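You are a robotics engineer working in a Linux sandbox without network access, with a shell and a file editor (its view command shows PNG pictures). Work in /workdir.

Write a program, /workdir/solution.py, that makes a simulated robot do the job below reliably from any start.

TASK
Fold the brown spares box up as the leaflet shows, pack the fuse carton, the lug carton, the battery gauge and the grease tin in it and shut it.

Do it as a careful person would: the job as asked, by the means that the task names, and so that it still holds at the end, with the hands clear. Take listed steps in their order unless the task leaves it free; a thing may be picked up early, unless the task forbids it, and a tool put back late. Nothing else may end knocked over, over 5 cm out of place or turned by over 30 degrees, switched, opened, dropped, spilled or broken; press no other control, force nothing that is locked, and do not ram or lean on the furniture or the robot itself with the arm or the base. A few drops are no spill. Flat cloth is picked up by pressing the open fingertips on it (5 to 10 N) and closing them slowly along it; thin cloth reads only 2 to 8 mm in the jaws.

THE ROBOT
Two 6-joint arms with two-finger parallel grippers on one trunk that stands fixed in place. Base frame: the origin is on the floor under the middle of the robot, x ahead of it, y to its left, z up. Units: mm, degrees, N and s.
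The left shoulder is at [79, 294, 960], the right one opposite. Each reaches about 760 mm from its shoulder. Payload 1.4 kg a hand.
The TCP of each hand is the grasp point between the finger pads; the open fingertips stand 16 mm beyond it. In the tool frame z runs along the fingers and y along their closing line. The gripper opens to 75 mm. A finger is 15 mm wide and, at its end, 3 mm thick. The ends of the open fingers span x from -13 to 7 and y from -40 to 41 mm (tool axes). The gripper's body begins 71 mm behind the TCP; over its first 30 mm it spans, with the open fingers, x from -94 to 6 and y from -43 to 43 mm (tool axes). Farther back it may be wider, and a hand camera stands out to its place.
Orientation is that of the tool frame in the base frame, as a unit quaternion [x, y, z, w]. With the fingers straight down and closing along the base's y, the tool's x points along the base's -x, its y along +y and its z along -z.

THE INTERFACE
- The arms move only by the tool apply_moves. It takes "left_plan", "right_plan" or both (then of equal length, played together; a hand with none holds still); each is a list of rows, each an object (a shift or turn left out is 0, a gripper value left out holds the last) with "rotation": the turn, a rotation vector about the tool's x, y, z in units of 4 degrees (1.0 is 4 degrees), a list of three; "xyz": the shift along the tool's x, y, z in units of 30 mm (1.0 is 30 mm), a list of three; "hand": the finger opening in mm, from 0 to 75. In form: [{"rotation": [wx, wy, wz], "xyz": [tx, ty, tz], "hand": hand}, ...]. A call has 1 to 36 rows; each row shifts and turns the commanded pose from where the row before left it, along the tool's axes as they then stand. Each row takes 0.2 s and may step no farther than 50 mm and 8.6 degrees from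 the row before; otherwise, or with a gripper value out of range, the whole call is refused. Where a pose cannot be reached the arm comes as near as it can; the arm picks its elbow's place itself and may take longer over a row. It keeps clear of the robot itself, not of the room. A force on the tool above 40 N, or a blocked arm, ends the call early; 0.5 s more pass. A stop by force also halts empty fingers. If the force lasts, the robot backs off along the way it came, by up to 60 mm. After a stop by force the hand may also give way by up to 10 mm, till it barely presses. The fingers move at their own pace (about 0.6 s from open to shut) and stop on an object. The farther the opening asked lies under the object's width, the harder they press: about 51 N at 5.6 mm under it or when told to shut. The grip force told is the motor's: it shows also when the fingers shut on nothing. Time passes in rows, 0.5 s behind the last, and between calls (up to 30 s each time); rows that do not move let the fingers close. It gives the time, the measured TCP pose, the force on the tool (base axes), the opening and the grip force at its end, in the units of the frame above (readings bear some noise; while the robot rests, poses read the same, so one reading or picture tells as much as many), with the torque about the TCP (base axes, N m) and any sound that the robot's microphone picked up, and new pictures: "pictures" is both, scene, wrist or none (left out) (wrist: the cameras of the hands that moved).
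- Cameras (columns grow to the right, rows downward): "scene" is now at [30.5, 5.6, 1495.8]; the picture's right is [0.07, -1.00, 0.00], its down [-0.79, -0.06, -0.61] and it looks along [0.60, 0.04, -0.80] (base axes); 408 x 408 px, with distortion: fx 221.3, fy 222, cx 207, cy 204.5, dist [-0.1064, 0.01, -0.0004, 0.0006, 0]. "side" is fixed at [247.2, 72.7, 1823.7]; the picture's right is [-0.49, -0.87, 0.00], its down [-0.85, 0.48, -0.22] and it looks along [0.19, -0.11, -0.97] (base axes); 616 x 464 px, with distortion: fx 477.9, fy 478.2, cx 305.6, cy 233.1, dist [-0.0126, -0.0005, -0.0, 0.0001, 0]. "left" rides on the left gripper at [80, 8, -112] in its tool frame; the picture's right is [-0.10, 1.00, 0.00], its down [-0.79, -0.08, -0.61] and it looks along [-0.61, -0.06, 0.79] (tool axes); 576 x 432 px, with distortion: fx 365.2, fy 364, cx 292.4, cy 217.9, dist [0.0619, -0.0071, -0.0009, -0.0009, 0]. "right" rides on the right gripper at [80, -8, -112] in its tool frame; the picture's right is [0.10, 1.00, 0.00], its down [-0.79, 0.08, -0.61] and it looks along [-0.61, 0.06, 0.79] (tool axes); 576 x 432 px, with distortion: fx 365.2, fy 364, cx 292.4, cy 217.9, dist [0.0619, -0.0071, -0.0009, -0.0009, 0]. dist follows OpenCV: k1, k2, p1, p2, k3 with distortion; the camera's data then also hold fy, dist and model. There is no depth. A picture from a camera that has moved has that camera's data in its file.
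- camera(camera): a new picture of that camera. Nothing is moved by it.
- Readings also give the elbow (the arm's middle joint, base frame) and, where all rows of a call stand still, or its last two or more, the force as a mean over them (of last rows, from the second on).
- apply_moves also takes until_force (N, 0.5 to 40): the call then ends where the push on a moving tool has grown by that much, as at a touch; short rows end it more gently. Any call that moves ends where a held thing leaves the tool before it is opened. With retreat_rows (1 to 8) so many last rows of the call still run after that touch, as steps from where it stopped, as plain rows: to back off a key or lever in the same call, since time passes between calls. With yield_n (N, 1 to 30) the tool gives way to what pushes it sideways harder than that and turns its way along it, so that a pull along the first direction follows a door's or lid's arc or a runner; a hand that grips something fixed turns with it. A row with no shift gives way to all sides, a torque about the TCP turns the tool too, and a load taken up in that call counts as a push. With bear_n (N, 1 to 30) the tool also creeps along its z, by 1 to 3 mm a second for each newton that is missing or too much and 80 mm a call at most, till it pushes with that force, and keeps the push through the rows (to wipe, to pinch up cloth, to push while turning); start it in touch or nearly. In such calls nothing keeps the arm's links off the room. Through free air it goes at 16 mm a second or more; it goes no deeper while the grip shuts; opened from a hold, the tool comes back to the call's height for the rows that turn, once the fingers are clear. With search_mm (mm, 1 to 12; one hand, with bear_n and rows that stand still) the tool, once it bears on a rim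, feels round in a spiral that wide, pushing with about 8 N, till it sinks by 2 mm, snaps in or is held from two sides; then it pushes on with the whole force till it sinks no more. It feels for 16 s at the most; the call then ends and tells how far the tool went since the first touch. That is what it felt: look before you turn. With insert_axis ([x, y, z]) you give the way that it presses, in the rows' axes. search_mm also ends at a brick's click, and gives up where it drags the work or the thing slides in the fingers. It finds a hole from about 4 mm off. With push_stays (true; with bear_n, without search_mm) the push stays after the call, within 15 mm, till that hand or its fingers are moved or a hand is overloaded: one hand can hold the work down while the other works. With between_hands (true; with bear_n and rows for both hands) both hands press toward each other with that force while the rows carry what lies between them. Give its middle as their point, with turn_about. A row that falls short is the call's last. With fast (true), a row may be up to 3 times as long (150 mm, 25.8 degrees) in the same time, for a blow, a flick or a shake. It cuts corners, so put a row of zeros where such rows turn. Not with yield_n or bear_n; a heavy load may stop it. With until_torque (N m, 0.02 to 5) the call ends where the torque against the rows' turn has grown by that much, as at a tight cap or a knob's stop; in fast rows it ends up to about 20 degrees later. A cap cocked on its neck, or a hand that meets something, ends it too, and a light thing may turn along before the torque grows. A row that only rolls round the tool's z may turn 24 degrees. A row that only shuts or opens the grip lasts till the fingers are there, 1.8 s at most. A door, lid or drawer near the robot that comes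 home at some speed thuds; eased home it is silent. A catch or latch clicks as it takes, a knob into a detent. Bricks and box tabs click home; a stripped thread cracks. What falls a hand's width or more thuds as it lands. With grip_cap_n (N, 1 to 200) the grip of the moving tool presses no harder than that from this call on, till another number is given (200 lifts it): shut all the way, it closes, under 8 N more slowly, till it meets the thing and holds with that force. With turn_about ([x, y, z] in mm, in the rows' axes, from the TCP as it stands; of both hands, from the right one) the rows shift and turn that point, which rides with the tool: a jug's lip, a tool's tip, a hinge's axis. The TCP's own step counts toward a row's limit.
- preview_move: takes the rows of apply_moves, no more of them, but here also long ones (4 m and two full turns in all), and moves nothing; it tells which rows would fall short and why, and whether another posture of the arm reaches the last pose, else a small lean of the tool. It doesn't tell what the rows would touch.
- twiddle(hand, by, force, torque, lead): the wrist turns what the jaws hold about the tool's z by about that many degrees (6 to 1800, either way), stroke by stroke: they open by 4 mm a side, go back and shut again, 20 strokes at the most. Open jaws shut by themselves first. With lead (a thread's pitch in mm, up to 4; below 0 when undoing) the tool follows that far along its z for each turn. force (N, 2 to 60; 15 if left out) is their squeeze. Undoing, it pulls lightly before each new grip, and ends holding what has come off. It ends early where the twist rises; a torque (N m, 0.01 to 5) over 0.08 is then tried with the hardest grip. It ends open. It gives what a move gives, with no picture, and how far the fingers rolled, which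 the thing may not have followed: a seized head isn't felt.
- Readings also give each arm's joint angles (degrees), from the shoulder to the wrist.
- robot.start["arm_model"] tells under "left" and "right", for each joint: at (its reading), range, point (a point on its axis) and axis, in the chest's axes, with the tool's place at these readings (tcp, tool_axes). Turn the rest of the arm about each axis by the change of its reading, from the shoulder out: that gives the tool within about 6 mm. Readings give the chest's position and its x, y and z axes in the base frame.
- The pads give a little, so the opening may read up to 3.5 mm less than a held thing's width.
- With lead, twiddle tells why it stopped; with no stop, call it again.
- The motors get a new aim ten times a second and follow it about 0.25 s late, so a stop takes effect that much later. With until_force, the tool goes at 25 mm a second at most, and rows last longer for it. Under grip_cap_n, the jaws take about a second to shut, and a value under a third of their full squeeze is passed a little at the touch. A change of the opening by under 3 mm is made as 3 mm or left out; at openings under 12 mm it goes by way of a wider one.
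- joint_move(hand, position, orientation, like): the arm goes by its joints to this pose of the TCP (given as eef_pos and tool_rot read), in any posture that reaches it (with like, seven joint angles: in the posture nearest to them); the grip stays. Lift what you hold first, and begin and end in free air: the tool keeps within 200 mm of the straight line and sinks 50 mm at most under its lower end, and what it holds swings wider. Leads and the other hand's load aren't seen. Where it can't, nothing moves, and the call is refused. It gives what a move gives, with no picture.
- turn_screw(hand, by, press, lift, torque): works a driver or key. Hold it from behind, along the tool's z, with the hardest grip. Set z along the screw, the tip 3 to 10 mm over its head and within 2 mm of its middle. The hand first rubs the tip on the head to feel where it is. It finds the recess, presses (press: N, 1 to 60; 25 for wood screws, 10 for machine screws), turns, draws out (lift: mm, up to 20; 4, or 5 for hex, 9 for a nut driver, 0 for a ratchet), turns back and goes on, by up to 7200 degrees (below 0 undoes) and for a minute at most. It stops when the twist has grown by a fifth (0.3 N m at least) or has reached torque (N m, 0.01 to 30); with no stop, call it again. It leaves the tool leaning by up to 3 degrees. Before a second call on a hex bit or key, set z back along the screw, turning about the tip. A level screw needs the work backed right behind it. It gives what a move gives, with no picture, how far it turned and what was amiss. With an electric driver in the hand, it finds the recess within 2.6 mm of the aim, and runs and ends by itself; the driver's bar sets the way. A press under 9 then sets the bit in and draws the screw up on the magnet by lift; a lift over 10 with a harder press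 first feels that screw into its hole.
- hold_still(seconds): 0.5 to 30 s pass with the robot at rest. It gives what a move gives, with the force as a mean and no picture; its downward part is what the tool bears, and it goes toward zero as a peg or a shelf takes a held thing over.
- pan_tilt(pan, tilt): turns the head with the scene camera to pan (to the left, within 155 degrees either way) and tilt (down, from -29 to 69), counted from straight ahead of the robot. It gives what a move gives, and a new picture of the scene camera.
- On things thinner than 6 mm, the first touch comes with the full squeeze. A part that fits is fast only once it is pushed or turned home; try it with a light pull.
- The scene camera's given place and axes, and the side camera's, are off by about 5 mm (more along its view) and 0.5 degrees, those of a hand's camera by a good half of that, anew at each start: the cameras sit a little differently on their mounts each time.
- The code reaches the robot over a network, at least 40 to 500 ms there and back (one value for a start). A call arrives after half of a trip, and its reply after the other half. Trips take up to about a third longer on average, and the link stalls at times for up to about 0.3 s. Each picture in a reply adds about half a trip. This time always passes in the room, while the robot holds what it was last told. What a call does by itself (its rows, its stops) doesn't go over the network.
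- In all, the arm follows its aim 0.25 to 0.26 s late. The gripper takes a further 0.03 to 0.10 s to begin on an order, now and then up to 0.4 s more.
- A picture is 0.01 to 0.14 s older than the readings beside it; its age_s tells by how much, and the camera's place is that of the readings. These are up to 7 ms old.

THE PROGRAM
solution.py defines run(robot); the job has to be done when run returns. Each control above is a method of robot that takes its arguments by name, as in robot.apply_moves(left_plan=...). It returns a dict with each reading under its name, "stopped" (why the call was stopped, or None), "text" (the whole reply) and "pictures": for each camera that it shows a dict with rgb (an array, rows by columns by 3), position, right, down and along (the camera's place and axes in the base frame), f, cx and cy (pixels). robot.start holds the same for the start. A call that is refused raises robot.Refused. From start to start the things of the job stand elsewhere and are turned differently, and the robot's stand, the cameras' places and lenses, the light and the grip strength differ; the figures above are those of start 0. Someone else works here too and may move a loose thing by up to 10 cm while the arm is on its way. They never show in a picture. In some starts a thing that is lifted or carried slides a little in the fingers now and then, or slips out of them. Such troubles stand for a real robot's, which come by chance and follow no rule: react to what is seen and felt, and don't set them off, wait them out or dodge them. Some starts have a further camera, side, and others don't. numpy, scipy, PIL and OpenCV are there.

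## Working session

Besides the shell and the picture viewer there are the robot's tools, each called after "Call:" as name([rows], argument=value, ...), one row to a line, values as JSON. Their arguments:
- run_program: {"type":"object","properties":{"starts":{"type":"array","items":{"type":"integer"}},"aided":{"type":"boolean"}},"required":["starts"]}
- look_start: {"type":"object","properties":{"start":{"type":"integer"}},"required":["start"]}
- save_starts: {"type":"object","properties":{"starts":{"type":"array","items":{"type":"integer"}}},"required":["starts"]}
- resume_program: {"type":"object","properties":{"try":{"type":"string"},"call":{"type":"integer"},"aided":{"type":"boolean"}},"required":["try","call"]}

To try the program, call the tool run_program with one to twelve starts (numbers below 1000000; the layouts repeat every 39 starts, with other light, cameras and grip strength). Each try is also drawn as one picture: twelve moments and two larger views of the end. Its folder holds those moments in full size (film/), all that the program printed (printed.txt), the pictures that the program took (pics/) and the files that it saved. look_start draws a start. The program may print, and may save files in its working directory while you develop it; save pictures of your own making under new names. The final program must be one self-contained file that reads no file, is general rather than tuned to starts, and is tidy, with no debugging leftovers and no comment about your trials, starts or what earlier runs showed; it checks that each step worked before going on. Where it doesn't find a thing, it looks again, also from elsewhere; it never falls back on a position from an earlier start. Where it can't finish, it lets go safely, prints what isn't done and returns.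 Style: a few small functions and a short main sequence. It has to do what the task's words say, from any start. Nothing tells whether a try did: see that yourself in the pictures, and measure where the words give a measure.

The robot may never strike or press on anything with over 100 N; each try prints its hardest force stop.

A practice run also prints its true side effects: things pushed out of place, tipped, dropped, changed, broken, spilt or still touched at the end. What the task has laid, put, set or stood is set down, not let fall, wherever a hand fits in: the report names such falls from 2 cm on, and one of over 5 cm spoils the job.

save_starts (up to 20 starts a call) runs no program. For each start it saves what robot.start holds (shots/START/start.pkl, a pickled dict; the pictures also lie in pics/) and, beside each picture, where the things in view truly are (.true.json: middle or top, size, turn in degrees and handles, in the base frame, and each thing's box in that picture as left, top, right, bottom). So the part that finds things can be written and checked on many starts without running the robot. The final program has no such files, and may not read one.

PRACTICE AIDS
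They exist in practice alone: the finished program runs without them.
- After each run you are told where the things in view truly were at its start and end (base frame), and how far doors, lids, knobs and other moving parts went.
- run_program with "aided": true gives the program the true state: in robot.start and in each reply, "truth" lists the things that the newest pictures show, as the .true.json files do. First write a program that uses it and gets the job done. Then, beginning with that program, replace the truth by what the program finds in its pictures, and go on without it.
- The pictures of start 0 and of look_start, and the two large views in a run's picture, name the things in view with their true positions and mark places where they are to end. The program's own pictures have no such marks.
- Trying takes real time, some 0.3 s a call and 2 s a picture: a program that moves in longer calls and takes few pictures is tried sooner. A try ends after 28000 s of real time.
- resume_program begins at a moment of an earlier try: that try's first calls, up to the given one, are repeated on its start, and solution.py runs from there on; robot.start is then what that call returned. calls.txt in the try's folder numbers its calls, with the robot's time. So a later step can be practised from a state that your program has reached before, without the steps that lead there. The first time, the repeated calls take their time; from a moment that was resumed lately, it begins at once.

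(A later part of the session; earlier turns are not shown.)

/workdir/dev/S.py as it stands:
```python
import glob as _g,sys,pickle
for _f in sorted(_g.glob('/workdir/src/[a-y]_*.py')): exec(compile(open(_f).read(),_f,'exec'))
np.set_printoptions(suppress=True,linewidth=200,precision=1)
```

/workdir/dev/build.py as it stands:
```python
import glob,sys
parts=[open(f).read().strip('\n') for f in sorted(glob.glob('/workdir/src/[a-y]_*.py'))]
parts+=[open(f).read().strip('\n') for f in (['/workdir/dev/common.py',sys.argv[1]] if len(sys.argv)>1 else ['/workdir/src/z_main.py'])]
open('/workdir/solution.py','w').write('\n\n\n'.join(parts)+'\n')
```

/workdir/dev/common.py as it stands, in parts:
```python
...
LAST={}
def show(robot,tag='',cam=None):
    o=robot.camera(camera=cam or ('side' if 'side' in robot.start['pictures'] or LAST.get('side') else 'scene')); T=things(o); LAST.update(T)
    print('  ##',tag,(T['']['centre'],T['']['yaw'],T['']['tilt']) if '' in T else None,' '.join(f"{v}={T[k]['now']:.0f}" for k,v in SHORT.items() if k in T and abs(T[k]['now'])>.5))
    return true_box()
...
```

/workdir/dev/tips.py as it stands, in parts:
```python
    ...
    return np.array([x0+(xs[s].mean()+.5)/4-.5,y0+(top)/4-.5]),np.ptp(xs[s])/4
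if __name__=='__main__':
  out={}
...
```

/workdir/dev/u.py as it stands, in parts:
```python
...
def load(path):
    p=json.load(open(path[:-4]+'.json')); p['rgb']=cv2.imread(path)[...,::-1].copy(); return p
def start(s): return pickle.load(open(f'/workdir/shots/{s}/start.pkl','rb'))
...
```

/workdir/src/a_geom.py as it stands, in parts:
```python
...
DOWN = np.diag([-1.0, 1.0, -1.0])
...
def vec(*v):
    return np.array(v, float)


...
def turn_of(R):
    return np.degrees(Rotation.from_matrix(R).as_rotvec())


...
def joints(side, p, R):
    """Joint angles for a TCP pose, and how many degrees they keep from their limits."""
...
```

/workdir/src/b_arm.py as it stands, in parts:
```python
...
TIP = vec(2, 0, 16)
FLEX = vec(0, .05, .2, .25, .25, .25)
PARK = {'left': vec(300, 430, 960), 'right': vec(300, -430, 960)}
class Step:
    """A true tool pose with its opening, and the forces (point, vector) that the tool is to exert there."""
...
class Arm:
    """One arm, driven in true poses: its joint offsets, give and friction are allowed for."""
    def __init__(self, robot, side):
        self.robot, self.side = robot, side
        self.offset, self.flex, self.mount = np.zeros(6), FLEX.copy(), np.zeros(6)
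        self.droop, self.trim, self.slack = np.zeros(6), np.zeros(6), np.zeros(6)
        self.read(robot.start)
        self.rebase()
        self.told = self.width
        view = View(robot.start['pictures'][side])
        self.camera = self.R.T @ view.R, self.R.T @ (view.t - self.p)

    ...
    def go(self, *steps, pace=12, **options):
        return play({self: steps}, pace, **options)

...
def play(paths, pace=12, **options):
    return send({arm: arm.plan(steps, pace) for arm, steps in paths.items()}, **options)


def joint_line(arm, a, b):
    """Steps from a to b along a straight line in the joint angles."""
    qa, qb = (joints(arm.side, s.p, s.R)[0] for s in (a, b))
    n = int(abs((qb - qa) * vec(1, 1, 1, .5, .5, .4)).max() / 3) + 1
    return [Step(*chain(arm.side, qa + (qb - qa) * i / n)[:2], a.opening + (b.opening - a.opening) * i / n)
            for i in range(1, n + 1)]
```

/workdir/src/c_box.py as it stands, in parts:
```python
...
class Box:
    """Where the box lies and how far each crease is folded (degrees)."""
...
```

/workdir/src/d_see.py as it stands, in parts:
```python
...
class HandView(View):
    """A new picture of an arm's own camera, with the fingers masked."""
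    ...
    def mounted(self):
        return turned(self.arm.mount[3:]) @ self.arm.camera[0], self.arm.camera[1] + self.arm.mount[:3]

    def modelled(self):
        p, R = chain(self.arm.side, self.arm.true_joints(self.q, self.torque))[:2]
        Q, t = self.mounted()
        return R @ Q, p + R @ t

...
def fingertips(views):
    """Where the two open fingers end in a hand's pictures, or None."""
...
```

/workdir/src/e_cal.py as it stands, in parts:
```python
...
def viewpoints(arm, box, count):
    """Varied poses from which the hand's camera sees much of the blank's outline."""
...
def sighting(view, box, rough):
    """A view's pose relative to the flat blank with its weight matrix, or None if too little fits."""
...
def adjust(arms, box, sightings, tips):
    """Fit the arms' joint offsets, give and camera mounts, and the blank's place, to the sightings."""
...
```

```bash
cd /workdir/dev && python3 errfit.py 2>&1 | cut -c1-250; ls ../runs/012_start1/pics | head -30; cat ../runs/012_start1/pics/00[4-6]_left.json | head -50
```

```text
1 left 20 raw tip err [0.16 6.59 2.64] [2.59 4.9  5.81]
   off tip [0.98 0.62 0.62] rot [0.44 0.41 0.36] off [-0.04 -0.04  0.59 -4.86  0.4  -2.73] cam [-0.02  0.84  0.39 -0.4  -0.35 -0.07]
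   flex tip [1.06 0.94 0.62] rot [0.3  0.3  0.41] off [-0.01 -1.42  0.16 -4.46  0.5  -2.66] cam [-0.55  1.1   2.91 -0.32 -0.26 -0.08]
   all tip [1.02 0.73 0.46] rot [0.25 0.21 0.32] off [-0.03 -1.54  0.41 -4.33  0.5  -2.77] cam [-0.15  1.03  3.89 -0.27 -0.28 -0.08]
      flex [ 0.    0.1   0.08  0.42 -0.   -0.  ] back [ 0.   -0.07  0.02  0.14  0.11  0.  ] dir [0.19 0.   0.02 0.03 0.1  0.03]
1 right 16 raw tip err [ 0.69  1.16 -1.45] [3.2  2.9  2.22]
   off tip [1.34 1.76 1.29] rot [0.42 0.47 0.2 ] off [-0.83  0.73  0.14 -0.51  1.37  0.44] cam [ 2.18  2.28 -6.31 -0.23 -0.24 -0.07]
   flex tip [1.11 1.66 1.15] rot [0.33 0.42 0.21] off [-0.73 -1.16 -0.02 -0.76  1.45  0.53] cam [ 0.91  1.81 -4.53 -0.12 -0.03 -0.05]
   all tip [1.15 0.94 0.97] rot [0.28 0.47 0.3 ] off [-0.79 -1.15 -0.24 -0.46  1.42  0.41] cam [ 0.72  1.63 -3.5  -0.16 -0.   -0.05]
      flex [-0.    0.09  0.24  0.13  0.05 -0.  ] back [-0.   -0.06 -0.01  0.27  0.21  0.  ] dir [ 0.16  0.07 -0.01  0.01  0.1   0.03]
19 left 18 raw tip err [-3.51 -6.68  5.85] [3.69 3.09 2.32]
   off tip [1.72 1.41 1.05] rot [0.47 0.57 0.45] off [-0.86  0.15  0.45  1.41  2.82 -1.25] cam [ 0.82 -0.11  0.96  0.16 -0.14 -0.02]
   flex tip [1.49 1.38 1.07] rot [0.44 0.69 0.46] off [-0.89 -0.26 -0.43  1.27  2.82 -1.27] cam [ 0.8  -0.13  3.26  0.11 -0.13 -0.02]
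   all tip [1.73 1.47 1.42] rot [0.3  0.61 0.32] off [-0.86 -0.03 -0.64  1.37  2.88 -1.22] cam [ 1.17 -0.57  3.29  0.04 -0.12  0.  ]
      flex [-0.   -0.    0.23  0.31 -0.01 -0.  ] back [-0.   -0.   -0.03  0.14  0.18 -0.  ] dir [0.24 0.1  0.1  0.09 0.13 0.06]
19 right 19 raw tip err [-1.88  4.28  3.25] [4.54 3.99 3.29]
   off tip [2.   1.53 0.68] rot [0.43 0.46 0.3 ] off [ 0.92 -0.08  0.98  1.68 -2.27 -4.47] cam [ 1.55 -0.04 -1.34 -0.37 -0.74 -0.06]
   flex tip [1.52 1.7  0.81] rot [0.45 0.26 0.36] off [ 0.84  0.14 -0.13  1.48 -2.34 -4.57] cam [ 1.41 -0.1  -0.4  -0.4  -0.65 -0.05]
   all tip [1.26 0.93 1.08] rot [0.41 0.29 0.25] off [ 0.8   0.04 -0.19  1.45 -2.35 -4.61] cam [ 1.25 -0.   -0.73 -0.38 -0.72 -0.05]
      flex [-0.   -0.01  0.25  0.31 -0.19 -0.  ] back [ 0.    0.   -0.01  0.05  0.06 -0.  ] dir [0.16 0.1  0.01 0.06 0.1  0.09]
33 left 17 raw tip err [ 4.06 -2.18  4.4 ] [3.26 3.83 3.61]
   off tip [2.67 1.77 1.63] rot [0.38 0.39 0.34] off [ 0.65  0.35  0.5  -0.62 -1.64 -4.56] cam [-0.1  -2.56 -0.38 -0.12  0.01  0.03]
   flex tip [1.86 1.58 1.84] rot [0.31 0.44 0.26] off [ 0.63 -0.47 -1.36 -0.9  -1.51 -4.6 ] cam [-0.31 -2.44  0.44 -0.07  0.06  0.03]
   all tip [1.68 0.67 1.  ] rot [0.31 0.46 0.19] off [ 0.87 -0.2  -0.11 -1.04 -1.61 -4.34] cam [ 0.63 -1.9  -0.79 -0.18  0.01  0.02]
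      flex [0.   0.02 0.28 0.07 0.02 0.  ] back [-0.   -0.01 -0.01  0.11  0.13  0.  ] dir [ 0.16  0.13  0.3   0.08 -0.01  0.02]
33 right 16 raw tip err [-2.4   8.25  3.34] [6.42 4.73 4.58]
   off tip [1.77 1.79 1.83] rot [0.48 0.62 0.46] off [ 0.77  1.12 -0.96  3.16 -2.07 -0.1 ] cam [ 0.89 -3.41  2.17  0.43 -0.45  0.08]
   flex tip [1.36 2.22 1.56] rot [0.48 0.5  0.48] off [ 0.73  0.7  -1.81  2.81 -2.11 -0.12] cam [ 0.18 -3.28  2.22  0.4  -0.4   0.08]
   all tip [1.47 0.77 1.56] rot [0.56 0.66 0.21] off [ 0.92 -0.12 -0.46  2.74 -2.2   0.06] cam [ 0.1  -3.23  2.71  0.35 -0.38  0.08]
      flex [-0.    0.04  0.17  0.13 -0.17  0.  ] back [ 0.   -0.01 -0.02  0.28  0.06  0.  ] dir [0.22 0.07 0.05 0.13 0.03 0.09]
000_left.json
000_left.png
000_right.json
000_right.png
000_scene.json
000_scene.png
000_side.json
000_side.png
002_side.json
002_side.png
005_left.json
005_left.png
007_left.json
007_left.png
011_left.json
011_left.png
014_left.json
014_left.png
016_left.json
016_left.png
020_left.json
020_left.png
023_left.json
023_left.png
025_left.json
025_left.png
029_left.json
029_left.png
032_left.json
032_left.png
{"position": [333.0, 413.0, 953.9], "right": [0.9312, -0.2549, 0.2602], "down": [-0.3491, -0.4208, 0.8373], "along": [-0.104, -0.8706, -0.4809], "f": 365.2, "cx": 292.4, "cy": 217.9, "fy": 364.0, "dist": [0.0619, -0.0071, -0.0009, -0.0009, 0], "model": "radial", "age_s": 0.023}
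```

```bash
cd /workdir/dev && cat > t1.py <<'E'
def trial(robot):
    arms=[Arm(robot,s) for s in ('left','right')]
    play({a:joint_line(a,a.step,Step(PARK[a.side],DOWN,75)) for a in arms},30)
    box=show(robot,'start'); log=[]; scene=robot.camera(camera='scene')['pictures']['scene']
    for a in arms:
        for step in viewpoints(a,box,14):
            a.go(*joint_line(a,a.step,step),pace=30)
            log.append(dict(side=a.side,q=a.q,wish=a.wish,slack=a.slack,pic=robot.camera(camera=a.side)['pictures'][a.side]))
        a.go(*joint_line(a,a.step,Step(PARK[a.side],DOWN,75)),pace=30)
    pickle.dump(dict(log=log,start=robot.start,T=LAST,scene=scene),open('log.pkl','wb'))
E
python3 build.py t1.py
```

```text
(no output)
```

Call:
run_program(starts=[1,4,9,25], aided=true)

```text
start 1: the program ran to its end; ended at 167 s after 65 calls; force stops 0; side effects: none; picture: runs/013_start1/film.png
truly, at the start (base frame, mm): brown spares box middle [319.0, 90.0, 741.0], turned 176.0 degrees; fuse carton middle [310.0, 347.0, 749.0], turned -131.0 degrees; brown spares box inside top [319.0, 88.0, 743.0], turned 176.0 degrees; lug carton middle [359.0, 444.0, 750.0], turned -39.0 degrees; battery gauge middle [385.0, -407.0, 750.0], turned -174.0 degrees; grease tin middle [508.0, -290.0, 749.0], turned -113.0 degrees; brown spares box lid middle [305.0, -106.0, 741.0], turned to 0.0 degrees (shut 90.0, open 0.0); brown spares box lid flap middle [298.0, -196.0, 741.0], turned to 0.0 degrees (shut 90.0, open 0.0); brown spares box left lid wing middle [414.0, -117.0, 741.0], turned to 0.0 degrees (shut 90.0, open 0.0); brown spares box back wall middle [311.0, -10.0, 741.0], turned to -0.0 degrees (shut 90.0, open 0.0); brown spares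 box right lid wing middle [194.0, -101.0, 741.0], turned to 0.0 degrees (shut 90.0, open 0.0); brown spares box front wall middle [326.0, 191.0, 741.0], turned to -0.0 degrees (shut 90.0, open 0.0); brown spares box wall top middle [328.0, 218.0, 741.0], turned to -0.0 degrees (shut 90.0, open 0.0); brown spares box right front ear middle [206.0, 201.0, 741.0], turned to -0.0 degrees (shut 90.0, open 0.0); brown spares box inner wall middle [330.0, 245.0, 741.0], turned to 0.0 degrees (shut 90.0, open 0.0); brown spares box left back ear middle [432.0, -18.0, 741.0], turned to 0.0 degrees (shut 90.0, open 0.0)
truly, at the end (base frame, mm): brown spares box middle [319.0, 90.0, 741.0], turned 176.0 degrees; fuse carton middle [310.0, 347.0, 749.0], turned -131.0 degrees; brown spares box inside top [319.0, 88.0, 743.0], turned 176.0 degrees; lug carton middle [359.0, 444.0, 750.0], turned -39.0 degrees; battery gauge middle [385.0, -407.0, 750.0], turned -174.0 degrees; grease tin middle [508.0, -290.0, 749.0], turned -113.0 degrees; brown spares box inner wall middle [330.0, 245.0, 741.0], turned to 0.0 degrees (shut 90.0, open 0.0); brown spares box wall top middle [328.0, 218.0, 741.0], turned to -0.0 degrees (shut 90.0, open 0.0); brown spares box lid flap middle [298.0, -196.0, 741.0], turned to 0.0 degrees (shut 90.0, open 0.0); brown spares box front wall middle [326.0, 191.0, 741.0], turned to -0.0 degrees (shut 90.0, open 0.0); brown spares box right front ear middle [206.0, 201.0, 741.0], turned to -0.0 degrees (shut 90.0, open 0.0); brown spares box left front ear middle [446.0, 184.0, 741.0], turned to -0.0 degrees (shut 90.0, open 0.0); brown spares box lid middle [305.0, -106.0, 741.0], turned to 0.0 degrees (shut 90.0, open 0.0); brown spares box left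 lid wing middle [414.0, -117.0, 741.0], turned to 0.0 degrees (shut 90.0, open 0.0); brown spares box right lid wing middle [194.0, -101.0, 741.0], turned to 0.0 degrees (shut 90.0, open 0.0); brown spares box right side middle [198.0, 99.0, 741.0], turned to 0.0 degrees (shut 90.0, open 0.0)
truly, parts that move: brown spares box lid turns from 90 (shut) to 0 (open) degrees: 0 at the start, 0 to 0 on the way, 0 at the end; brown spares box lid flap turns from 90 (shut) to 0 (open) degrees: 0 at the start, 0 to 0 on the way, 0 at the end; brown spares box left lid wing turns from 90 (shut) to 0 (open) degrees: 0 at the start, 0 to 0 on the way, 0 at the end; brown spares box back wall turns from 90 (shut) to 0 (open) degrees: -0 at the start, -0 to -0 on the way, -0 at the end; brown spares box right lid wing turns from 90 (shut) to 0 (open) degrees: 0 at the start, 0 to 0 on the way, 0 at the end; brown spares box front wall turns from 90 (shut) to 0 (open) degrees: -0 at the start, -0 to -0 on the way, -0 at the end; brown spares box wall top turns from 90 (shut) to 0 (open) degrees: -0 at the start, -0 to -0 on the way, -0 at the end; brown spares box right front ear turns from 90 (shut) to 0 (open) degrees: -0 at the start, -0 to -0 on the way, -0 at the end

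start 4: the program ran to its end; ended at 0 s after 1 calls; force stops 0; side effects: none; picture: runs/013_start4/film.png
truly, at the start (base frame, mm): brown spares box middle [499.0, 61.0, 741.0], turned -179.0 degrees; fuse carton middle [437.0, 458.0, 749.0], turned -142.0 degrees; brown spares box inside top [499.0, 59.0, 743.0], turned -179.0 degrees; lug carton middle [388.0, 312.0, 750.0], turned -87.0 degrees; battery gauge middle [380.0, -229.0, 750.0], turned -163.0 degrees; grease tin middle [493.0, -338.0, 749.0], turned 16.0 degrees; brown spares box right back ear middle [380.0, -41.0, 741.0], turned to 0.0 degrees (shut 90.0, open 0.0); brown spares box right lid wing middle [391.0, -140.0, 741.0], turned to 0.0 degrees (shut 90.0, open 0.0); brown spares box right side middle [378.0, 60.0, 741.0], turned to 0.0 degrees (shut 90.0, open 0.0); brown spares box right front ear middle [377.0, 162.0, 741.0], turned to -0.0 degrees (shut 90.0, open 0.0); brown spares box lid middle [501.0, -135.0, 741.0], turned to 0.0 degrees (shut 90.0, open 0.0); brown spares box back wall middle [500.0, -40.0, 741.0], turned to -0.0 degrees (shut 90.0, open 0.0); brown spares box inner wall middle [497.0, 216.0, 741.0], turned to 0.0 degrees (shut 90.0, open 0.0); brown spares box lid flap middle [502.0, -226.0, 741.0], turned to 0.0 degrees (shut 90.0, open 0.0); brown spares box wall top middle [497.0, 189.0, 741.0], turned to -0.0 degrees (shut 90.0, open 0.0); brown spares box front wall middle [498.0, 162.0, 741.0], turned to -0.0 degrees (shut 90.0, open 0.0)
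truly, at the end (base frame, mm): brown spares box middle [499.0, 61.0, 741.0], turned -179.0 degrees; fuse carton middle [437.0, 458.0, 749.0], turned -142.0 degrees; brown spares box inside top [499.0, 59.0, 743.0], turned -179.0 degrees; lug carton middle [388.0, 312.0, 750.0], turned -87.0 degrees; battery gauge middle [380.0, -229.0, 750.0], turned -163.0 degrees; grease tin middle [493.0, -338.0, 749.0], turned 16.0 degrees; brown spares box right back ear middle [380.0, -41.0, 741.0], turned to 0.0 degrees (shut 90.0, open 0.0); brown spares box right lid wing middle [391.0, -140.0, 741.0], turned to 0.0 degrees (shut 90.0, open 0.0); brown spares box right side middle [378.0, 60.0, 741.0], turned to 0.0 degrees (shut 90.0, open 0.0); brown spares box right front ear middle [377.0, 162.0, 741.0], turned to -0.0 degrees (shut 90.0, open 0.0); brown spares box lid middle [501.0, -135.0, 741.0], turned to 0.0 degrees (shut 90.0, open 0.0); brown spares box back wall middle [500.0, -40.0, 741.0], turned to -0.0 degrees (shut 90.0, open 0.0); brown spares box inner wall middle [497.0, 216.0, 741.0], turned to 0.0 degrees (shut 90.0, open 0.0); brown spares box lid flap middle [502.0, -226.0, 741.0], turned to 0.0 degrees (shut 90.0, open 0.0); brown spares box wall top middle [497.0, 189.0, 741.0], turned to -0.0 degrees (shut 90.0, open 0.0); brown spares box front wall middle [498.0, 162.0, 741.0], turned to -0.0 degrees (shut 90.0, open 0.0)
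truly, parts that move: brown spares box right back ear turns from 90 (shut) to 0 (open) degrees: 0 at the start, 0 to 0 on the way, 0 at the end; brown spares box right lid wing turns from 90 (shut) to 0 (open) degrees: 0 at the start, 0 to 0 on the way, 0 at the end; brown spares box right side turns from 90 (shut) to 0 (open) degrees: 0 at the start, 0 to 0 on the way, 0 at the end; brown spares box right front ear turns from 90 (shut) to 0 (open) degrees: -0 at the start, -0 to -0 on the way, -0 at the end; brown spares box lid turns from 90 (shut) to 0 (open) degrees: 0 at the start, 0 to 0 on the way, 0 at the end; brown spares box back wall turns from 90 (shut) to 0 (open) degrees: -0 at the start, -0 to -0 on the way, -0 at the end; brown spares box inner wall turns from 90 (shut) to 0 (open) degrees: 0 at the start, 0 to 0 on the way, 0 at the end; brown spares box lid flap turns from 90 (shut) to 0 (open) degrees: 0 at the start, 0 to 0 on the way, 0 at the end

start 9: the program ran to its end; ended at 0 s after 1 calls; force stops 0; side effects: none; picture: runs/013_start9/film.png
truly, at the start (base frame, mm): brown spares box middle [408.0, 29.0, 741.0], turned -13.0 degrees; fuse carton middle [533.0, 390.0, 749.0], turned -64.0 degrees; brown spares box inside top [409.0, 31.0, 743.0], turned -13.0 degrees; lug carton middle [343.0, 433.0, 750.0], turned -126.0 degrees; battery gauge middle [345.0, -242.0, 750.0], turned 178.0 degrees; grease tin middle [457.0, -271.0, 749.0], turned -176.0 degrees; brown spares box left lid wing middle [344.0, 247.0, 741.0], turned to 0.0 degrees (shut 90.0, open 0.0); brown spares box wall top middle [380.0, -96.0, 741.0], turned to -0.0 degrees (shut 90.0, open 0.0); brown spares box inner wall middle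 [375.0, -122.0, 741.0], turned to 0.0 degrees (shut 90.0, open 0.0); brown spares box front wall middle [386.0, -69.0, 741.0], turned to -0.0 degrees (shut 90.0, open 0.0); brown spares box left front ear middle [268.0, -45.0, 741.0], turned to -0.0 degrees (shut 90.0, open 0.0); brown spares box left back ear middle [312.0, 153.0, 741.0], turned to 0.0 degrees (shut 90.0, open 0.0); brown spares box lid middle [451.0, 221.0, 741.0], turned to 0.0 degrees (shut 90.0, open 0.0); brown spares box left side middle [290.0, 55.0, 741.0], turned to 0.0 degrees (shut 90.0, open 0.0); brown spares box back wall middle [430.0, 127.0, 741.0], turned to -0.0 degrees (shut 90.0, open 0.0); brown spares box lid flap middle [471.0, 309.0, 741.0], turned to 0.0 degrees (shut 90.0, open 0.0)
truly, at the end (base frame, mm): brown spares box middle [408.0, 29.0, 741.0], turned -13.0 degrees; fuse carton middle [533.0, 390.0, 749.0], turned -64.0 degrees; brown spares box inside top [409.0, 31.0, 743.0], turned -13.0 degrees; lug carton middle [343.0, 433.0, 750.0], turned -126.0 degrees; battery gauge middle [345.0, -242.0, 750.0], turned 178.0 degrees; grease tin middle [457.0, -271.0, 749.0], turned -176.0 degrees; brown spares box left lid wing middle [344.0, 247.0, 741.0], turned to 0.0 degrees (shut 90.0, open 0.0); brown spares box wall top middle [380.0, -96.0, 741.0], turned to -0.0 degrees (shut 90.0, open 0.0); brown spares box inner wall middle [375.0, -122.0, 741.0], turned to 0.0 degrees (shut 90.0, open 0.0); brown spares box front wall middle [386.0, -69.0, 741.0], turned to -0.0 degrees (shut 90.0, open 0.0); brown spares box left front ear middle [268.0, -45.0, 741.0], turned to -0.0 degrees (shut 90.0, open 0.0); brown spares box left back ear middle [312.0, 153.0,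 741.0], turned to 0.0 degrees (shut 90.0, open 0.0); brown spares box lid middle [451.0, 221.0, 741.0], turned to 0.0 degrees (shut 90.0, open 0.0); brown spares box left side middle [290.0, 55.0, 741.0], turned to 0.0 degrees (shut 90.0, open 0.0); brown spares box back wall middle [430.0, 127.0, 741.0], turned to -0.0 degrees (shut 90.0, open 0.0); brown spares box lid flap middle [471.0, 309.0, 741.0], turned to 0.0 degrees (shut 90.0, open 0.0)
truly, parts that move: brown spares box left lid wing turns from 90 (shut) to 0 (open) degrees: 0 at the start, 0 to 0 on the way, 0 at the end; brown spares box wall top turns from 90 (shut) to 0 (open) degrees: -0 at the start, -0 to -0 on the way, -0 at the end; brown spares box inner wall turns from 90 (shut) to 0 (open) degrees: 0 at the start, 0 to 0 on the way, 0 at the end; brown spares box front wall turns from 90 (shut) to 0 (open) degrees: -0 at the start, -0 to -0 on the way, -0 at the end; brown spares box left front ear turns from 90 (shut) to 0 (open) degrees: -0 at the start, -0 to -0 on the way, -0 at the end; brown spares box left back ear turns from 90 (shut) to 0 (open) degrees: 0 at the start, 0 to 0 on the way, 0 at the end; brown spares box lid turns from 90 (shut) to 0 (open) degrees: 0 at the start, 0 to 0 on the way, 0 at the end; brown spares box left side turns from 90 (shut) to 0 (open) degrees: 0 at the start, 0 to 0 on the way, 0 at the end

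start 25: the program ran to its end; ended at 164 s after 63 calls; force stops 0; side effects: none; picture: runs/013_start25/film.png
truly, at the start (base frame, mm): brown spares box middle [554.0, 115.0, 741.0], turned 160.0 degrees; fuse carton middle [435.0, 382.0, 749.0], turned 105.0 degrees; brown spares box inside top [554.0, 114.0, 743.0], turned 160.0 degrees; lug carton middle [561.0, 446.0, 750.0], turned -48.0 degrees; battery gauge middle [424.0, -261.0, 750.0], turned 106.0 degrees; grease tin middle [545.0, -389.0, 749.0], turned 54.0 degrees; brown spares box right lid wing middle [382.0, -33.0, 741.0], turned to 0.0 degrees (shut 90.0, open 0.0); brown spares box lid flap middle [455.0, -154.0, 741.0], turned to 0.0 degrees (shut 90.0, open 0.0); brown spares box lid middle [486.0, -69.0, 741.0], turned to 0.0 degrees (shut 90.0, open 0.0); brown spares box right back ear middle [407.0, 63.0, 741.0], turned to 0.0 degrees (shut 90.0, open 0.0); brown spares box right side middle [441.0, 157.0, 741.0], turned to 0.0 degrees (shut 90.0, open 0.0); brown spares box back wall middle [519.0, 21.0, 741.0], turned to -0.0 degrees (shut 90.0, open 0.0); brown spares box right front ear middle [477.0, 253.0, 741.0], turned to -0.0 degrees (shut 90.0, open 0.0); brown spares box left lid wing middle [589.0, -110.0, 741.0], turned to 0.0 degrees (shut 90.0, open 0.0); brown spares box left back ear middle [633.0, -20.0, 741.0], turned to 0.0 degrees (shut 90.0, open 0.0); brown spares box front wall middle [589.0, 210.0, 741.0], turned to -0.0 degrees (shut 90.0, open 0.0)
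truly, at the end (base frame, mm): brown spares box middle [554.0, 115.0, 741.0], turned 160.0 degrees; fuse carton middle [435.0, 382.0, 749.0], turned 105.0 degrees; brown spares box inside top [554.0, 114.0, 743.0], turned 160.0 degrees; lug carton middle [561.0, 446.0, 750.0], turned -48.0 degrees; battery gauge middle [424.0, -261.0, 750.0], turned 106.0 degrees; grease tin middle [545.0, -389.0, 749.0], turned 54.0 degrees; brown spares box right front ear middle [477.0, 253.0, 741.0], turned to -0.0 degrees (shut 90.0, open 0.0); brown spares box right side middle [441.0, 157.0, 741.0], turned to 0.0 degrees (shut 90.0, open 0.0); brown spares box lid flap middle [455.0, -154.0, 741.0], turned to 0.0 degrees (shut 90.0, open 0.0); brown spares box inner wall middle [608.0, 261.0, 741.0], turned to 0.0 degrees (shut 90.0, open 0.0); brown spares box wall top middle [599.0, 235.0, 741.0], turned to -0.0 degrees (shut 90.0, open 0.0); brown spares box front wall middle [589.0, 210.0, 741.0], turned to -0.0 degrees (shut 90.0, open 0.0); brown spares box right back ear middle [407.0, 63.0, 741.0], turned to 0.0 degrees (shut 90.0, open 0.0)
truly, parts that move: brown spares box right lid wing turns from 90 (shut) to 0 (open) degrees: 0 at the start, 0 to 0 on the way, 0 at the end; brown spares box lid flap turns from 90 (shut) to 0 (open) degrees: 0 at the start, 0 to 0 on the way, 0 at the end; brown spares box lid turns from 90 (shut) to 0 (open) degrees: 0 at the start, 0 to 0 on the way, 0 at the end; brown spares box right back ear turns from 90 (shut) to 0 (open) degrees: 0 at the start, 0 to 0 on the way, 0 at the end; brown spares box right side turns from 90 (shut) to 0 (open) degrees: 0 at the start, 0 to 0 on the way, 0 at the end; brown spares box back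 wall turns from 90 (shut) to 0 (open) degrees: -0 at the start, -0 to -0 on the way, -0 at the end; brown spares box right front ear turns from 90 (shut) to 0 (open) degrees: -0 at the start, -0 to -0 on the way, -0 at the end; brown spares box left lid wing turns from 90 (shut) to 0 (open) degrees: 0 at the start, 0 to 0 on the way, 0 at the end
```

```bash
cd /workdir/dev && grep -v '^$' ../runs/013_start4/printed.txt | tail -12; grep -v '^$' ../runs/013_start9/printed.txt | tail -3; python3 - <<'E'
from S import *
import u
class Rb: pass
for s in (4,9,1):
    r=Rb(); r.start=u.start(s)
    for side in ('left','right'):
        a=Arm(r,side); print(s,side,a.p,a.q,joints(side,PARK[side],DOWN))
E
```

```text
    play({a:joint_line(a,a.step,Step(PARK[a.side],DOWN,75)) for a in arms},30)
    ~~~~^^^^^^^^^^^^^^^^^^^^^^^^^^^^^^^^^^^^^^^^^^^^^^^^^^^^^^^^^^^^^^^^^^^^^^
  File "solution.py", line 282, in play
    return send({arm: arm.plan(steps, pace) for arm, steps in paths.items()}, **options)
  File "solution.py", line 269, in send
    reply = robot.apply_moves(pictures='none', **rows, **options)
    return self._answer()
           ~~~~~~~~~~~~^^
Refused: 75.1 is not a number from 0 to 75
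Refused: 75.1 is not a number from 0 to 75
4 left [322.4 230.8 990.4] [-13.    9.1  92.4  78.3   0.5 -12.9] (array([24.6,  9. , 99.5, 71.5,  0. , 24.6]), np.float64(16.491176777553974))
4 right [323.1 -87.6 951.6] [34.8 22.5 84.  73.3 -0.3 34.7] (array([-24.6,   9. ,  99.5,  71.5,   0. , -24.6]), np.float64(16.491176777553974))
9 left [320.8 233.3 952.4] [-12.5   8.8 101.4  69.4   0.3 -12.5] (array([24.6,  9. , 99.5, 71.5,  0. , 24.6]), np.float64(16.491176777553974))
9 right [320.1 -90.3 952.8] [34.3 21.5 85.2 73.   0.6 34.1] (array([-24.6,   9. ,  99.5,  71.5,   0. , -24.6]), np.float64(16.491176777553974))
1 left [287.8 166.7 983. ] [-26.    7.1  96.5  76.8  -0.2 -25.9] (array([24.6,  9. , 99.5, 71.5,  0. , 24.6]), np.float64(16.491176777553974))
1 right [ 311.7 -115.   951.9] [31.8 17.1 91.4 71.4  0.5 31.5] (array([-24.6,   9. ,  99.5,  71.5,   0. , -24.6]), np.float64(16.491176777553974))
```

```bash
cd /workdir/dev && sed -i 's/self.told = self.width$/self.told = min(self.width, 75.0)/' ../src/b_arm.py && cat > offcal.py <<'E'
from S import *
class Rb:
    def camera(s,camera): return {'pictures':{camera:s.pic}}
def loadcal(path):
    D=pickle.load(open(path,'rb')); r=Rb(); r.start=D['start']; arms={s:Arm(r,s) for s in ('left','right')}; views=[]
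    for l in D['log']:
        r.pic=l['pic']; a=arms[l['side']]; a.slack=l['slack']; v=HandView(a); v.slack=l['slack']; v.l=l; views.append(v)
    T=D['T']['']; return list(arms.values()),views,Box(*T['centre'][:2],T['yaw'])
def report(arms,b,box,sightings):
    print('box err',vec(b.x-box.x,b.y-box.y,b.yaw-box.yaw),len(sightings))
    for a in arms:
        E=[]
        for v,R,t,W in sightings:
            if v.arm is a:
                Q,p=v.modelled(); Qm,tm=v.mounted(); tip=(TIP-tm)@Qm
                E.append(np.r_[b.R.T@(p+Q@tip-b.t)-(t+R@tip),turn_of(b.R.T@Q@R.T)])
        print(' ',a.side,'off',a.offset,'flex',a.flex*10,'mount',a.mount,'res',np.std(E,0))
if __name__=='__main__':
  for s in (1,25):
    arms,views,box=loadcal(f'/workdir/runs/013_start{s}/log.pkl')
    tips=[(own[0],fingertips(own)) for own in ([v for v in views if v.arm is a] for a in arms)]
    b=box
    for rough in (True,True,False):
        sightings=list(filter(None,(sighting(v,b,rough) for v in views))); b=adjust(arms,b,sightings,tips); report(arms,b,box,sightings)
    pickle.dump([(v.arm.side,v.q,v.slack,v.arm.camera,R,t,W) for v,R,t,W in sightings],open(f'/tmp/s{s}.pkl','wb'))
    print(np.array([v.q-v.l['q'] for v in views]).std(0)*10)
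E
python3 offcal.py
```

```text
box err [ 9.7 -7.8 -1.9] 24
  left off [-1.6 -0.9 -0.2 -4.3  0.4 -2.2] flex [0.  0.7 1.2 2.9 3.1 2.5] mount [ 0.7  0.2  3.7 -0.4 -0.3 -0.3] res [2.8 3.5 2.9 1.2 0.8 0.6]
  right off [-2.5 -0.6 -0.3 -0.4  1.5  0.4] flex [0.  0.6 2.5 2.6 2.9 2.5] mount [ 1.5  1.2 -3.4 -0.3 -0.2 -0.1] res [1.8 1.2 1.3 0.4 0.4 0.3]
box err [ 9.9 -8.1 -2. ] 26
  left off [-1.6 -1.2 -0.2 -4.5  0.4 -2.3] flex [0.  0.9 1.6 3.4 2.7 2.5] mount [ 0.7  0.1  3.8 -0.4 -0.3 -0.2] res [1.5 1.2 1.3 0.5 0.4 0.4]
  right off [-2.6 -0.7 -0.1 -0.5  1.5  0.4] flex [0.  0.7 2.4 3.4 3.1 2.5] mount [ 1.4  1.1 -3.5 -0.4 -0.2 -0. ] res [1.9 1.  1.  0.4 0.3 0.2]
box err [ 9.9 -8.1 -2. ] 26
  left off [-1.6 -1.2 -0.2 -4.5  0.4 -2.3] flex [0.  0.9 1.7 3.4 2.7 2.5] mount [ 0.8  0.1  3.8 -0.4 -0.3 -0.2] res [1.5 1.2 1.3 0.5 0.4 0.4]
  right off [-2.6 -0.7 -0.1 -0.5  1.5  0.4] flex [0.  0.7 2.4 3.4 3.  2.5] mount [ 1.4  1.1 -3.5 -0.4 -0.2 -0. ] res [1.8 1.  1.  0.4 0.3 0.2]
[1.9 1.4 1.9 1.8 1.1 2. ]
box err [-3.4 -5.  -1. ] 27
  left off [-0.9 -1.2  0.6 -1.6  1.7 -2.1] flex [0.  0.5 1.8 1.6 3.2 2.5] mount [-3.8  0.8  6.3  0.3 -0.2  0.6] res [3.6 1.3 5.3 1.4 1.6 0.6]
  right off [-0.7 -0.2 -0.2  1.1  0.  -0.6] flex [0.  0.3 1.8 3.7 1.9 2.5] mount [-1.6 -1.6  2.3  0.2 -0.  -0.2] res [1.6 0.9 0.9 0.3 0.4 0.1]
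box err [-3.  -5.8 -1. ] 28
  left off [-1.1 -1.2  0.5 -1.6  1.9 -2.1] flex [0.  0.5 2.  1.7 2.2 2.5] mount [-3.2  1.2  6.4  0.5 -0.3  0.5] res [1.8 1.2 2.  0.5 0.4 0.3]
  right off [-0.8 -0.2 -0.3  1.1  0.  -0.7] flex [0.  0.3 1.9 3.7 2.  2.5] mount [-1.5 -1.6  2.2  0.2 -0.  -0.2] res [1.5 1.  1.  0.3 0.4 0.1]
box err [-3.  -5.8 -1. ] 28
  left off [-1.1 -1.1  0.5 -1.6  1.9 -2.1] flex [0.  0.5 2.  1.7 2.2 2.5] mount [-3.2  1.2  6.4  0.5 -0.3  0.5] res [1.9 1.2 2.  0.5 0.4 0.2]
  right off [-0.8 -0.2 -0.3  1.1  0.  -0.7] flex [0.  0.3 1.9 3.7 2.  2.5] mount [-1.5 -1.6  2.2  0.2 -0.  -0.2] res [1.5 1.  1.  0.3 0.3 0.1]
[0.8 1.9 3.9 2.5 1.  1.3]
```

```bash
cd /workdir/dev && cat > /tmp/a.py <<'E'
import sys; sys.path.insert(0,'/workdir/dev')
from offcal import *
for s in (1,25):
    arms,views,box=loadcal(f'/workdir/runs/013_start{s}/log.pkl')
    tips=[(own[0],fingertips(own)) for own in ([v for v in views if v.arm is a] for a in arms)]
    b=box
    for rough in (True,True):
        sightings=list(filter(None,(sighting(v,b,rough) for v in views))); b=adjust(arms,b,sightings,tips)
    for a in arms: a.offset=a.offset*0; a.mount=a.mount*0
    for v,R,t,W in sightings:
        Q,p=v.modelled(); print(v.arm.side,v.q,box.t+box.R@t-p,turn_of(box.R@R@Q.T),v.q-v.l['q'])
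    break
E
python3 /tmp/a.py
```

```text
left [  7.3  -6.  133.3  48.  -26.7 108.8] [-8.5  3.2  7. ] [ 0.5 -4.8  2.9] [ 0.3  0.4 -0.3  0.  -0.3  0.4]
left [ -8.4  14.5 128.    8.2 -28.3  17.8] [-0.7 -5.4 -0.2] [-1.4 -5.4  2.3] [ 0.1  0.1  0.1 -0.3 -0.1 -0.1]
left [-38.4   7.  143.3 -11.6   1.5  86.7] [-9.8 -1.9  7.8] [-5.2 -3.8  1.9] [ 0.4  0.1 -0.  -0.2 -0.3  0.2]
left [-27.4 -23.9 145.6  36.5 -12.1  66.8] [-8.7 -6.4  2.9] [-3.2 -4.6  2.7] [ 0.4  0.   0.1 -0.2 -0.1  0.1]
left [-49.8   6.3 122.3  44.2  18.2  22.2] [-13.1  -8.5  -7.5] [-4.9 -4.5  2.7] [ 0.2 -0.2  0.2 -0.2 -0.1  0.3]
left [-52.4  29.2 102.9  42.9  41.2 -76. ] [ -4.8 -12.3   3.3] [-5.9 -5.3  1.7] [ 0.   0.1 -0.1 -0.1  0.   0.1]
left [-38.7  40.1  97.2  46.  -41.3 -47.1] [-14.  -10.2   2.2] [-1.  -3.9  2.1] [-0.   0.  -0.3  0.3  0.1  0.1]
left [ 12.7  31.4  99.   73.9 -29.7 -51.7] [-9.6 -2.8 -6.5] [ 2.4 -3.7  1.7] [-0.1  0.2 -0.4  0.2 -0.1 -0.2]
left [ -3.   21.8 100.4  72.2 -10.   91.1] [-14.1   1.6   2.7] [ 0.2 -6.4  3.2] [ 0.2 -0.   0.  -0.1 -0.1  0.3]
left [-57.2  28.1 101.5  70.9  15.  104.1] [-9.2  0.6  8.9] [-5.5 -4.2  3.1] [ 0.4 -0.1 -0.  -0.1 -0.1  0.4]
left [-61.2  52.9  48.5  70.8 -10.5  91. ] [-6.9 -7.1  8.4] [-4.8 -2.1  2.7] [ 0.2 -0.1  0.3 -0.3 -0.1  0.3]
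left [-65.   48.1  57.2  71.5   1.9 -95.3] [ -6.9 -17.2   4.9] [-4.1 -2.9  3.2] [-0.   0.2 -0.4  0.2  0.1  0.1]
left [ 25.5  -6.5 140.3  47.  -21.2 -60.3] [-3.1  6.8 -5.2] [ 1.3 -3.2  2.4] [-0.5  0.1 -0.2 -0.   0.1 -0.4]
right [ 47.9  45.5  59.9  62.2  27.5 -55.6] [ 7.3 -4.3  7. ] [ 1.8  0.7 -0.3] [ 0.1 -0.   0.   0.1 -0.   0. ]
right [58.1 41.6 87.  20.3 26.8  2.5] [ 8.6 -3.4  7.9] [1.8 0.9 0.2] [ 0.1  0.  -0.1  0.1  0.  -0. ]
right [ 69.3  27.5  95.4  25.7 -21.8  94.1] [ 1.7  3.3 12. ] [ 1.7  0.3 -0.1] [-0.   0.  -0.2  0.3 -0.  -0.1]
right [ 45.5   3.9 124.9  37.5 -18.1  91. ] [ 3.   0.9 10.1] [ 2.5 -0.5 -0.1] [-0.1  0.  -0.2  0.1  0.1 -0.2]
right [ 34.   26.5 115.6   2.3  24.4  26.9] [-1.   0.9 11.6] [ 1.5 -0.6 -0.4] [ 0.2  0.  -0.2  0.2 -0.2  0.1]
right [  25.1   23.5  108.3   37.7   38.7 -101.9] [ 6.  -3.5  6.3] [ 1.5 -0.1 -0.2] [ 0.1 -0.  -0.1  0.2 -0.2 -0.1]
right [  49.5   12.3  122.5   34.6  -24.9 -103.6] [ 4.7 -6.8  6.8] [ 2.3  0.8 -1.2] [-0.1 -0.1  0.2 -0.1 -0.  -0.2]
right [ 14.8  -5.1 129.5  57.7  16.  -16.6] [ 4.3 -0.7  3.1] [ 2.2 -1.  -0.8] [-0.1 -0.1  0.1 -0.   0.   0.1]
right [ 11.1 -14.1 152.6  11.2  25.8 -85.6] [ 4.5 -3.2  2.8] [ 1.8 -0.5  0.2] [ 0.  -0.1 -0.   0.2 -0.  -0.1]
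right [  5.   -8.2 155.5   8.2  33.6  89.3] [ 5.5 -6.3  8.7] [ 2.  -1.2 -0.3] [-0.1  0.  -0.2  0.4  0.1 -0.3]
right [ -9.8  30.2 108.9  53.6  37.2  19.4] [ 2.5 -2.8  6.9] [ 1.5 -2.3 -1.5] [ 0.  -0.1  0.1  0.   0.   0. ]
right [ 61.9  50.2  54.9  56.9  10.3 106.4] [ 8.1  0.8 15.2] [ 1.4  0.2 -0.7] [ 0.   0.1 -0.3  0.2  0.1 -0.1]
right [ 69.   39.   82.6  57.8 -31.4 -95.1] [ 2.3 -7.5  7. ] [ 1.9  0.5 -1.2] [-0.1 -0.1  0.3 -0.1 -0.  -0.1]
```

```bash
cd /workdir/dev && cat > /tmp/a.py <<'E'
import sys; sys.path.insert(0,'/workdir/dev')
from offcal import *
for s in (1,):
    arms,views,box=loadcal(f'/workdir/runs/013_start{s}/log.pkl')
    tips=[(own[0],fingertips(own)) for own in ([v for v in views if v.arm is a] for a in arms)]
    b=box
    for rough in (True,True):
        sightings=list(filter(None,(sighting(v,b,rough) for v in views))); b=adjust(arms,b,sightings,tips)
    print(b.t,b.yaw)
    for v,R,t,W in sightings:
        Q,p=v.modelled(); print(v.arm.side,v.q,b.t+b.R@t-p,turn_of(b.R@R@Q.T),np.sqrt(np.diag(np.linalg.inv(W.T@W))))
E
python3 /tmp/a.py
```

```text
[328.9  81.9 740. ] 173.99278956441137
left [  7.3  -6.  133.3  48.  -26.7 108.8] [-0.4  0.2  0.1] [0.1 0.1 0.2] [1.5 0.7 0.9 0.2 0.3 0.2]
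left [ -8.4  14.5 128.    8.2 -28.3  17.8] [ 1.9  1.5 -1. ] [-0.2 -0.5 -0.5] [4.1 1.9 4.9 0.5 0.9 0.7]
left [-38.4   7.  143.3 -11.6   1.5  86.7] [0.9 0.6 0.1] [-0.   0.2 -0.4] [1.9 1.1 3.1 0.4 0.6 0.3]
left [-27.4 -23.9 145.6  36.5 -12.1  66.8] [ 0.8 -0.9  1.9] [ 0.   0.2 -0.1] [1.9 0.8 1.6 0.2 0.4 0.2]
left [-49.8   6.3 122.3  44.2  18.2  22.2] [ 0.3 -0.7  1. ] [0.2 0.3 0. ] [1.6 1.1 1.3 0.2 0.3 0.2]
left [-52.4  29.2 102.9  42.9  41.2 -76. ] [-4.9  5.2  1.1] [-0.6 -0.5 -0.8] [4.1 5.2 3.4 0.6 0.5 1. ]
left [-38.7  40.1  97.2  46.  -41.3 -47.1] [-1.  -0.8  4.1] [ 0.8 -0.1  0. ] [3.4 2.7 2.8 0.7 0.9 0.3]
left [ 12.7  31.4  99.   73.9 -29.7 -51.7] [ 2.3  0.6 -0.7] [-0.2  0.2 -0.2] [3.1 3.2 1.2 0.6 0.5 0.2]
left [ -3.   21.8 100.4  72.2 -10.   91.1] [-2.6  0.2 -0.3] [-0.3 -0.6  0.4] [2.4 1.  1.2 0.2 0.4 0.3]
left [-57.2  28.1 101.5  70.9  15.  104.1] [2.  0.9 1.5] [-0.3  0.1  0.6] [5.2 3.  3.6 0.6 0.8 0.6]
left [-61.2  52.9  48.5  70.8 -10.5  91. ] [ 3.3 -2.2 -1. ] [ 0.4  0.5 -0.2] [11.   7.7  5.7  1.2  2.1  1.1]
left [-65.   48.1  57.2  71.5   1.9 -95.3] [ 0.4 -2.5 -2.3] [ 0.6 -0.2  0.3] [1.4 2.  1.4 0.4 0.3 0.2]
left [ 25.5  -6.5 140.3  47.  -21.2 -60.3] [2.8 6.2 0.1] [-1.4  0.7 -0.2] [3.6 7.4 2.7 1.6 0.8 0.2]
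right [ 47.9  45.5  59.9  62.2  27.5 -55.6] [ 1.8 -0.2  0.9] [-0.1 -0.   0.2] [5.2 1.7 3.4 0.4 0.6 0.7]
right [58.1 41.6 87.  20.3 26.8  2.5] [ 3.  -1.2  0.2] [-0.3  0.1  0.2] [3.1 1.1 2.4 0.4 0.4 0.5]
right [ 69.3  27.5  95.4  25.7 -21.8  94.1] [-2.1  2.6 -0.8] [-0.5 -0.2 -0. ] [2.6 2.6 3.5 0.6 0.6 0.3]
right [ 45.5   3.9 124.9  37.5 -18.1  91. ] [-2.  -1.9 -0.1] [ 0.3 -0.1  0.4] [5.1 6.4 2.1 0.7 0.8 1. ]
right [ 34.   26.5 115.6   2.3  24.4  26.9] [-5.3  3.5  3.5] [-0.8 -0.3 -0.5] [4.2 2.7 3.8 0.6 0.4 0.7]
right [  25.1   23.5  108.3   37.7   38.7 -101.9] [-0.4  1.4  0.5] [-0.2 -0.   0.1] [1.1 1.4 1.8 0.2 0.2 0.2]
right [  49.5   12.3  122.5   34.6  -24.9 -103.6] [-0.  -1.4  1.5] [ 0.4  0.3 -0.4] [6.  5.2 1.2 1.  1.2 0.2]
right [ 14.8  -5.1 129.5  57.7  16.  -16.6] [ 1.8 -0.3 -0.2] [ 0.1 -0.2  0.2] [1.3 0.8 1.9 0.2 0.3 0.2]
right [ 11.1 -14.1 152.6  11.2  25.8 -85.6] [ 0.5  0.2 -0.6] [0.2 0.  0.1] [1.2 0.7 0.9 0.2 0.2 0.2]
right [  5.   -8.2 155.5   8.2  33.6  89.3] [ 1.  -2.2 -1. ] [0.4 0.1 0.2] [3.6 2.2 1.6 0.4 0.7 0.2]
right [ -9.8  30.2 108.9  53.6  37.2  19.4] [-2.7  0.6 -0.2] [ 0.1 -0.7 -0.1] [4.2 1.9 4.2 0.5 1.  0.3]
right [ 61.9  50.2  54.9  56.9  10.3 106.4] [0.  2.4 0.2] [-0.7 -0.1 -0.1] [3.5 4.7 2.6 0.9 0.7 0.2]
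right [ 69.   39.   82.6  57.8 -31.4 -95.1] [-4.4 -1.8  0.5] [ 0.2 -0.6 -0.1] [1.8 2.6 1.  0.4 0.3 0.2]
```

```bash
cd /workdir/dev && cat > /tmp/a.py <<'E'
import sys; sys.path.insert(0,'/workdir/dev')
from offcal import *
spread = np.r_[1, 1, 1, 3, 3, 3, 0, .04, .08, .15, .15, 0, 3, 3, 3, .4, .4, .4]
for s in (1,25):
    arms,views,box=loadcal(f'/workdir/runs/013_start{s}/log.pkl')
    tips=[(own[0],fingertips(own)) for own in ([v for v in views if v.arm is a] for a in arms)]
    b=box
    for rough in (True,True):
        sightings=list(filter(None,(sighting(v,b,rough) for v in views))); b=adjust(arms,b,sightings,tips)
    for a in arms:
      for free in (0,1):
        def misfit(x):
            part=x[3:]*spread; a.offset, a.flex, a.mount = part[:6], FLEX + part[6:12], part[12:]
            b, r = Box(box.x + 10 * x[0]*free, box.y + 10 * x[1]*free, box.yaw + 2 * x[2]*free), [x]
            for view, R, t, W in sightings:
                if view.arm is a:
                    Q, p = view.modelled(); r.append(W @ np.r_[b.R.T @ (p - b.t) - t, turn_of(b.R.T @ Q @ R.T)])
            return np.concatenate(r)
        o=least_squares(misfit,np.zeros(21),loss='soft_l1',f_scale=2); print(s,a.side,free,round(o.cost,1),o.x[:3]*[10,10,2],a.offset,a.mount)
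E
python3 /tmp/a.py
```

```text
1 left 0 184.0 [0. 0. 0.] [-1.1 -2.   2.8 -6.2  0.5 -3.8] [-1.3  1.  -6.4 -0.5 -0.1 -0.1]
1 left 1 26.3 [14.5 -1.3 -0.6] [-0.2 -1.1  0.1 -4.7  0.4 -2.4] [ 0.2  0.6  2.4 -0.4 -0.2 -0.1]
1 right 0 37.7 [0. 0. 0.] [-0.9 -0.4 -0.8 -0.2  1.5  0. ] [ 1.5  0.8 -2.7 -0.4 -0.2 -0. ]
1 right 1 29.4 [-4.9  1.2  0.1] [-0.4 -0.8  0.  -0.7  1.5  0.4] [ 1.2  0.8 -4.1 -0.4 -0.2 -0. ]
25 left 0 65.6 [0. 0. 0.] [-0.4 -1.2  0.6 -1.6  1.9 -1.8] [-2.8 -0.5  7.3  0.4 -0.4 -0. ]
25 left 1 52.5 [ 0.2  2.3 -0.2] [-0.2 -1.1  0.4 -1.6  1.9 -1.4] [-3.  -0.4  6.3  0.5 -0.3 -0. ]
25 right 0 79.8 [0. 0. 0.] [-0.6  0.8 -2.1  1.9  0.  -1.8] [-1.5 -0.8  5.   0.1  0.1  0. ]
25 right 1 39.8 [-6.7 -1.2 -0.4] [-0.3 -0.3 -0.3  1.2 -0.  -1. ] [-1.2 -1.   3.   0.1 -0.1  0. ]
```

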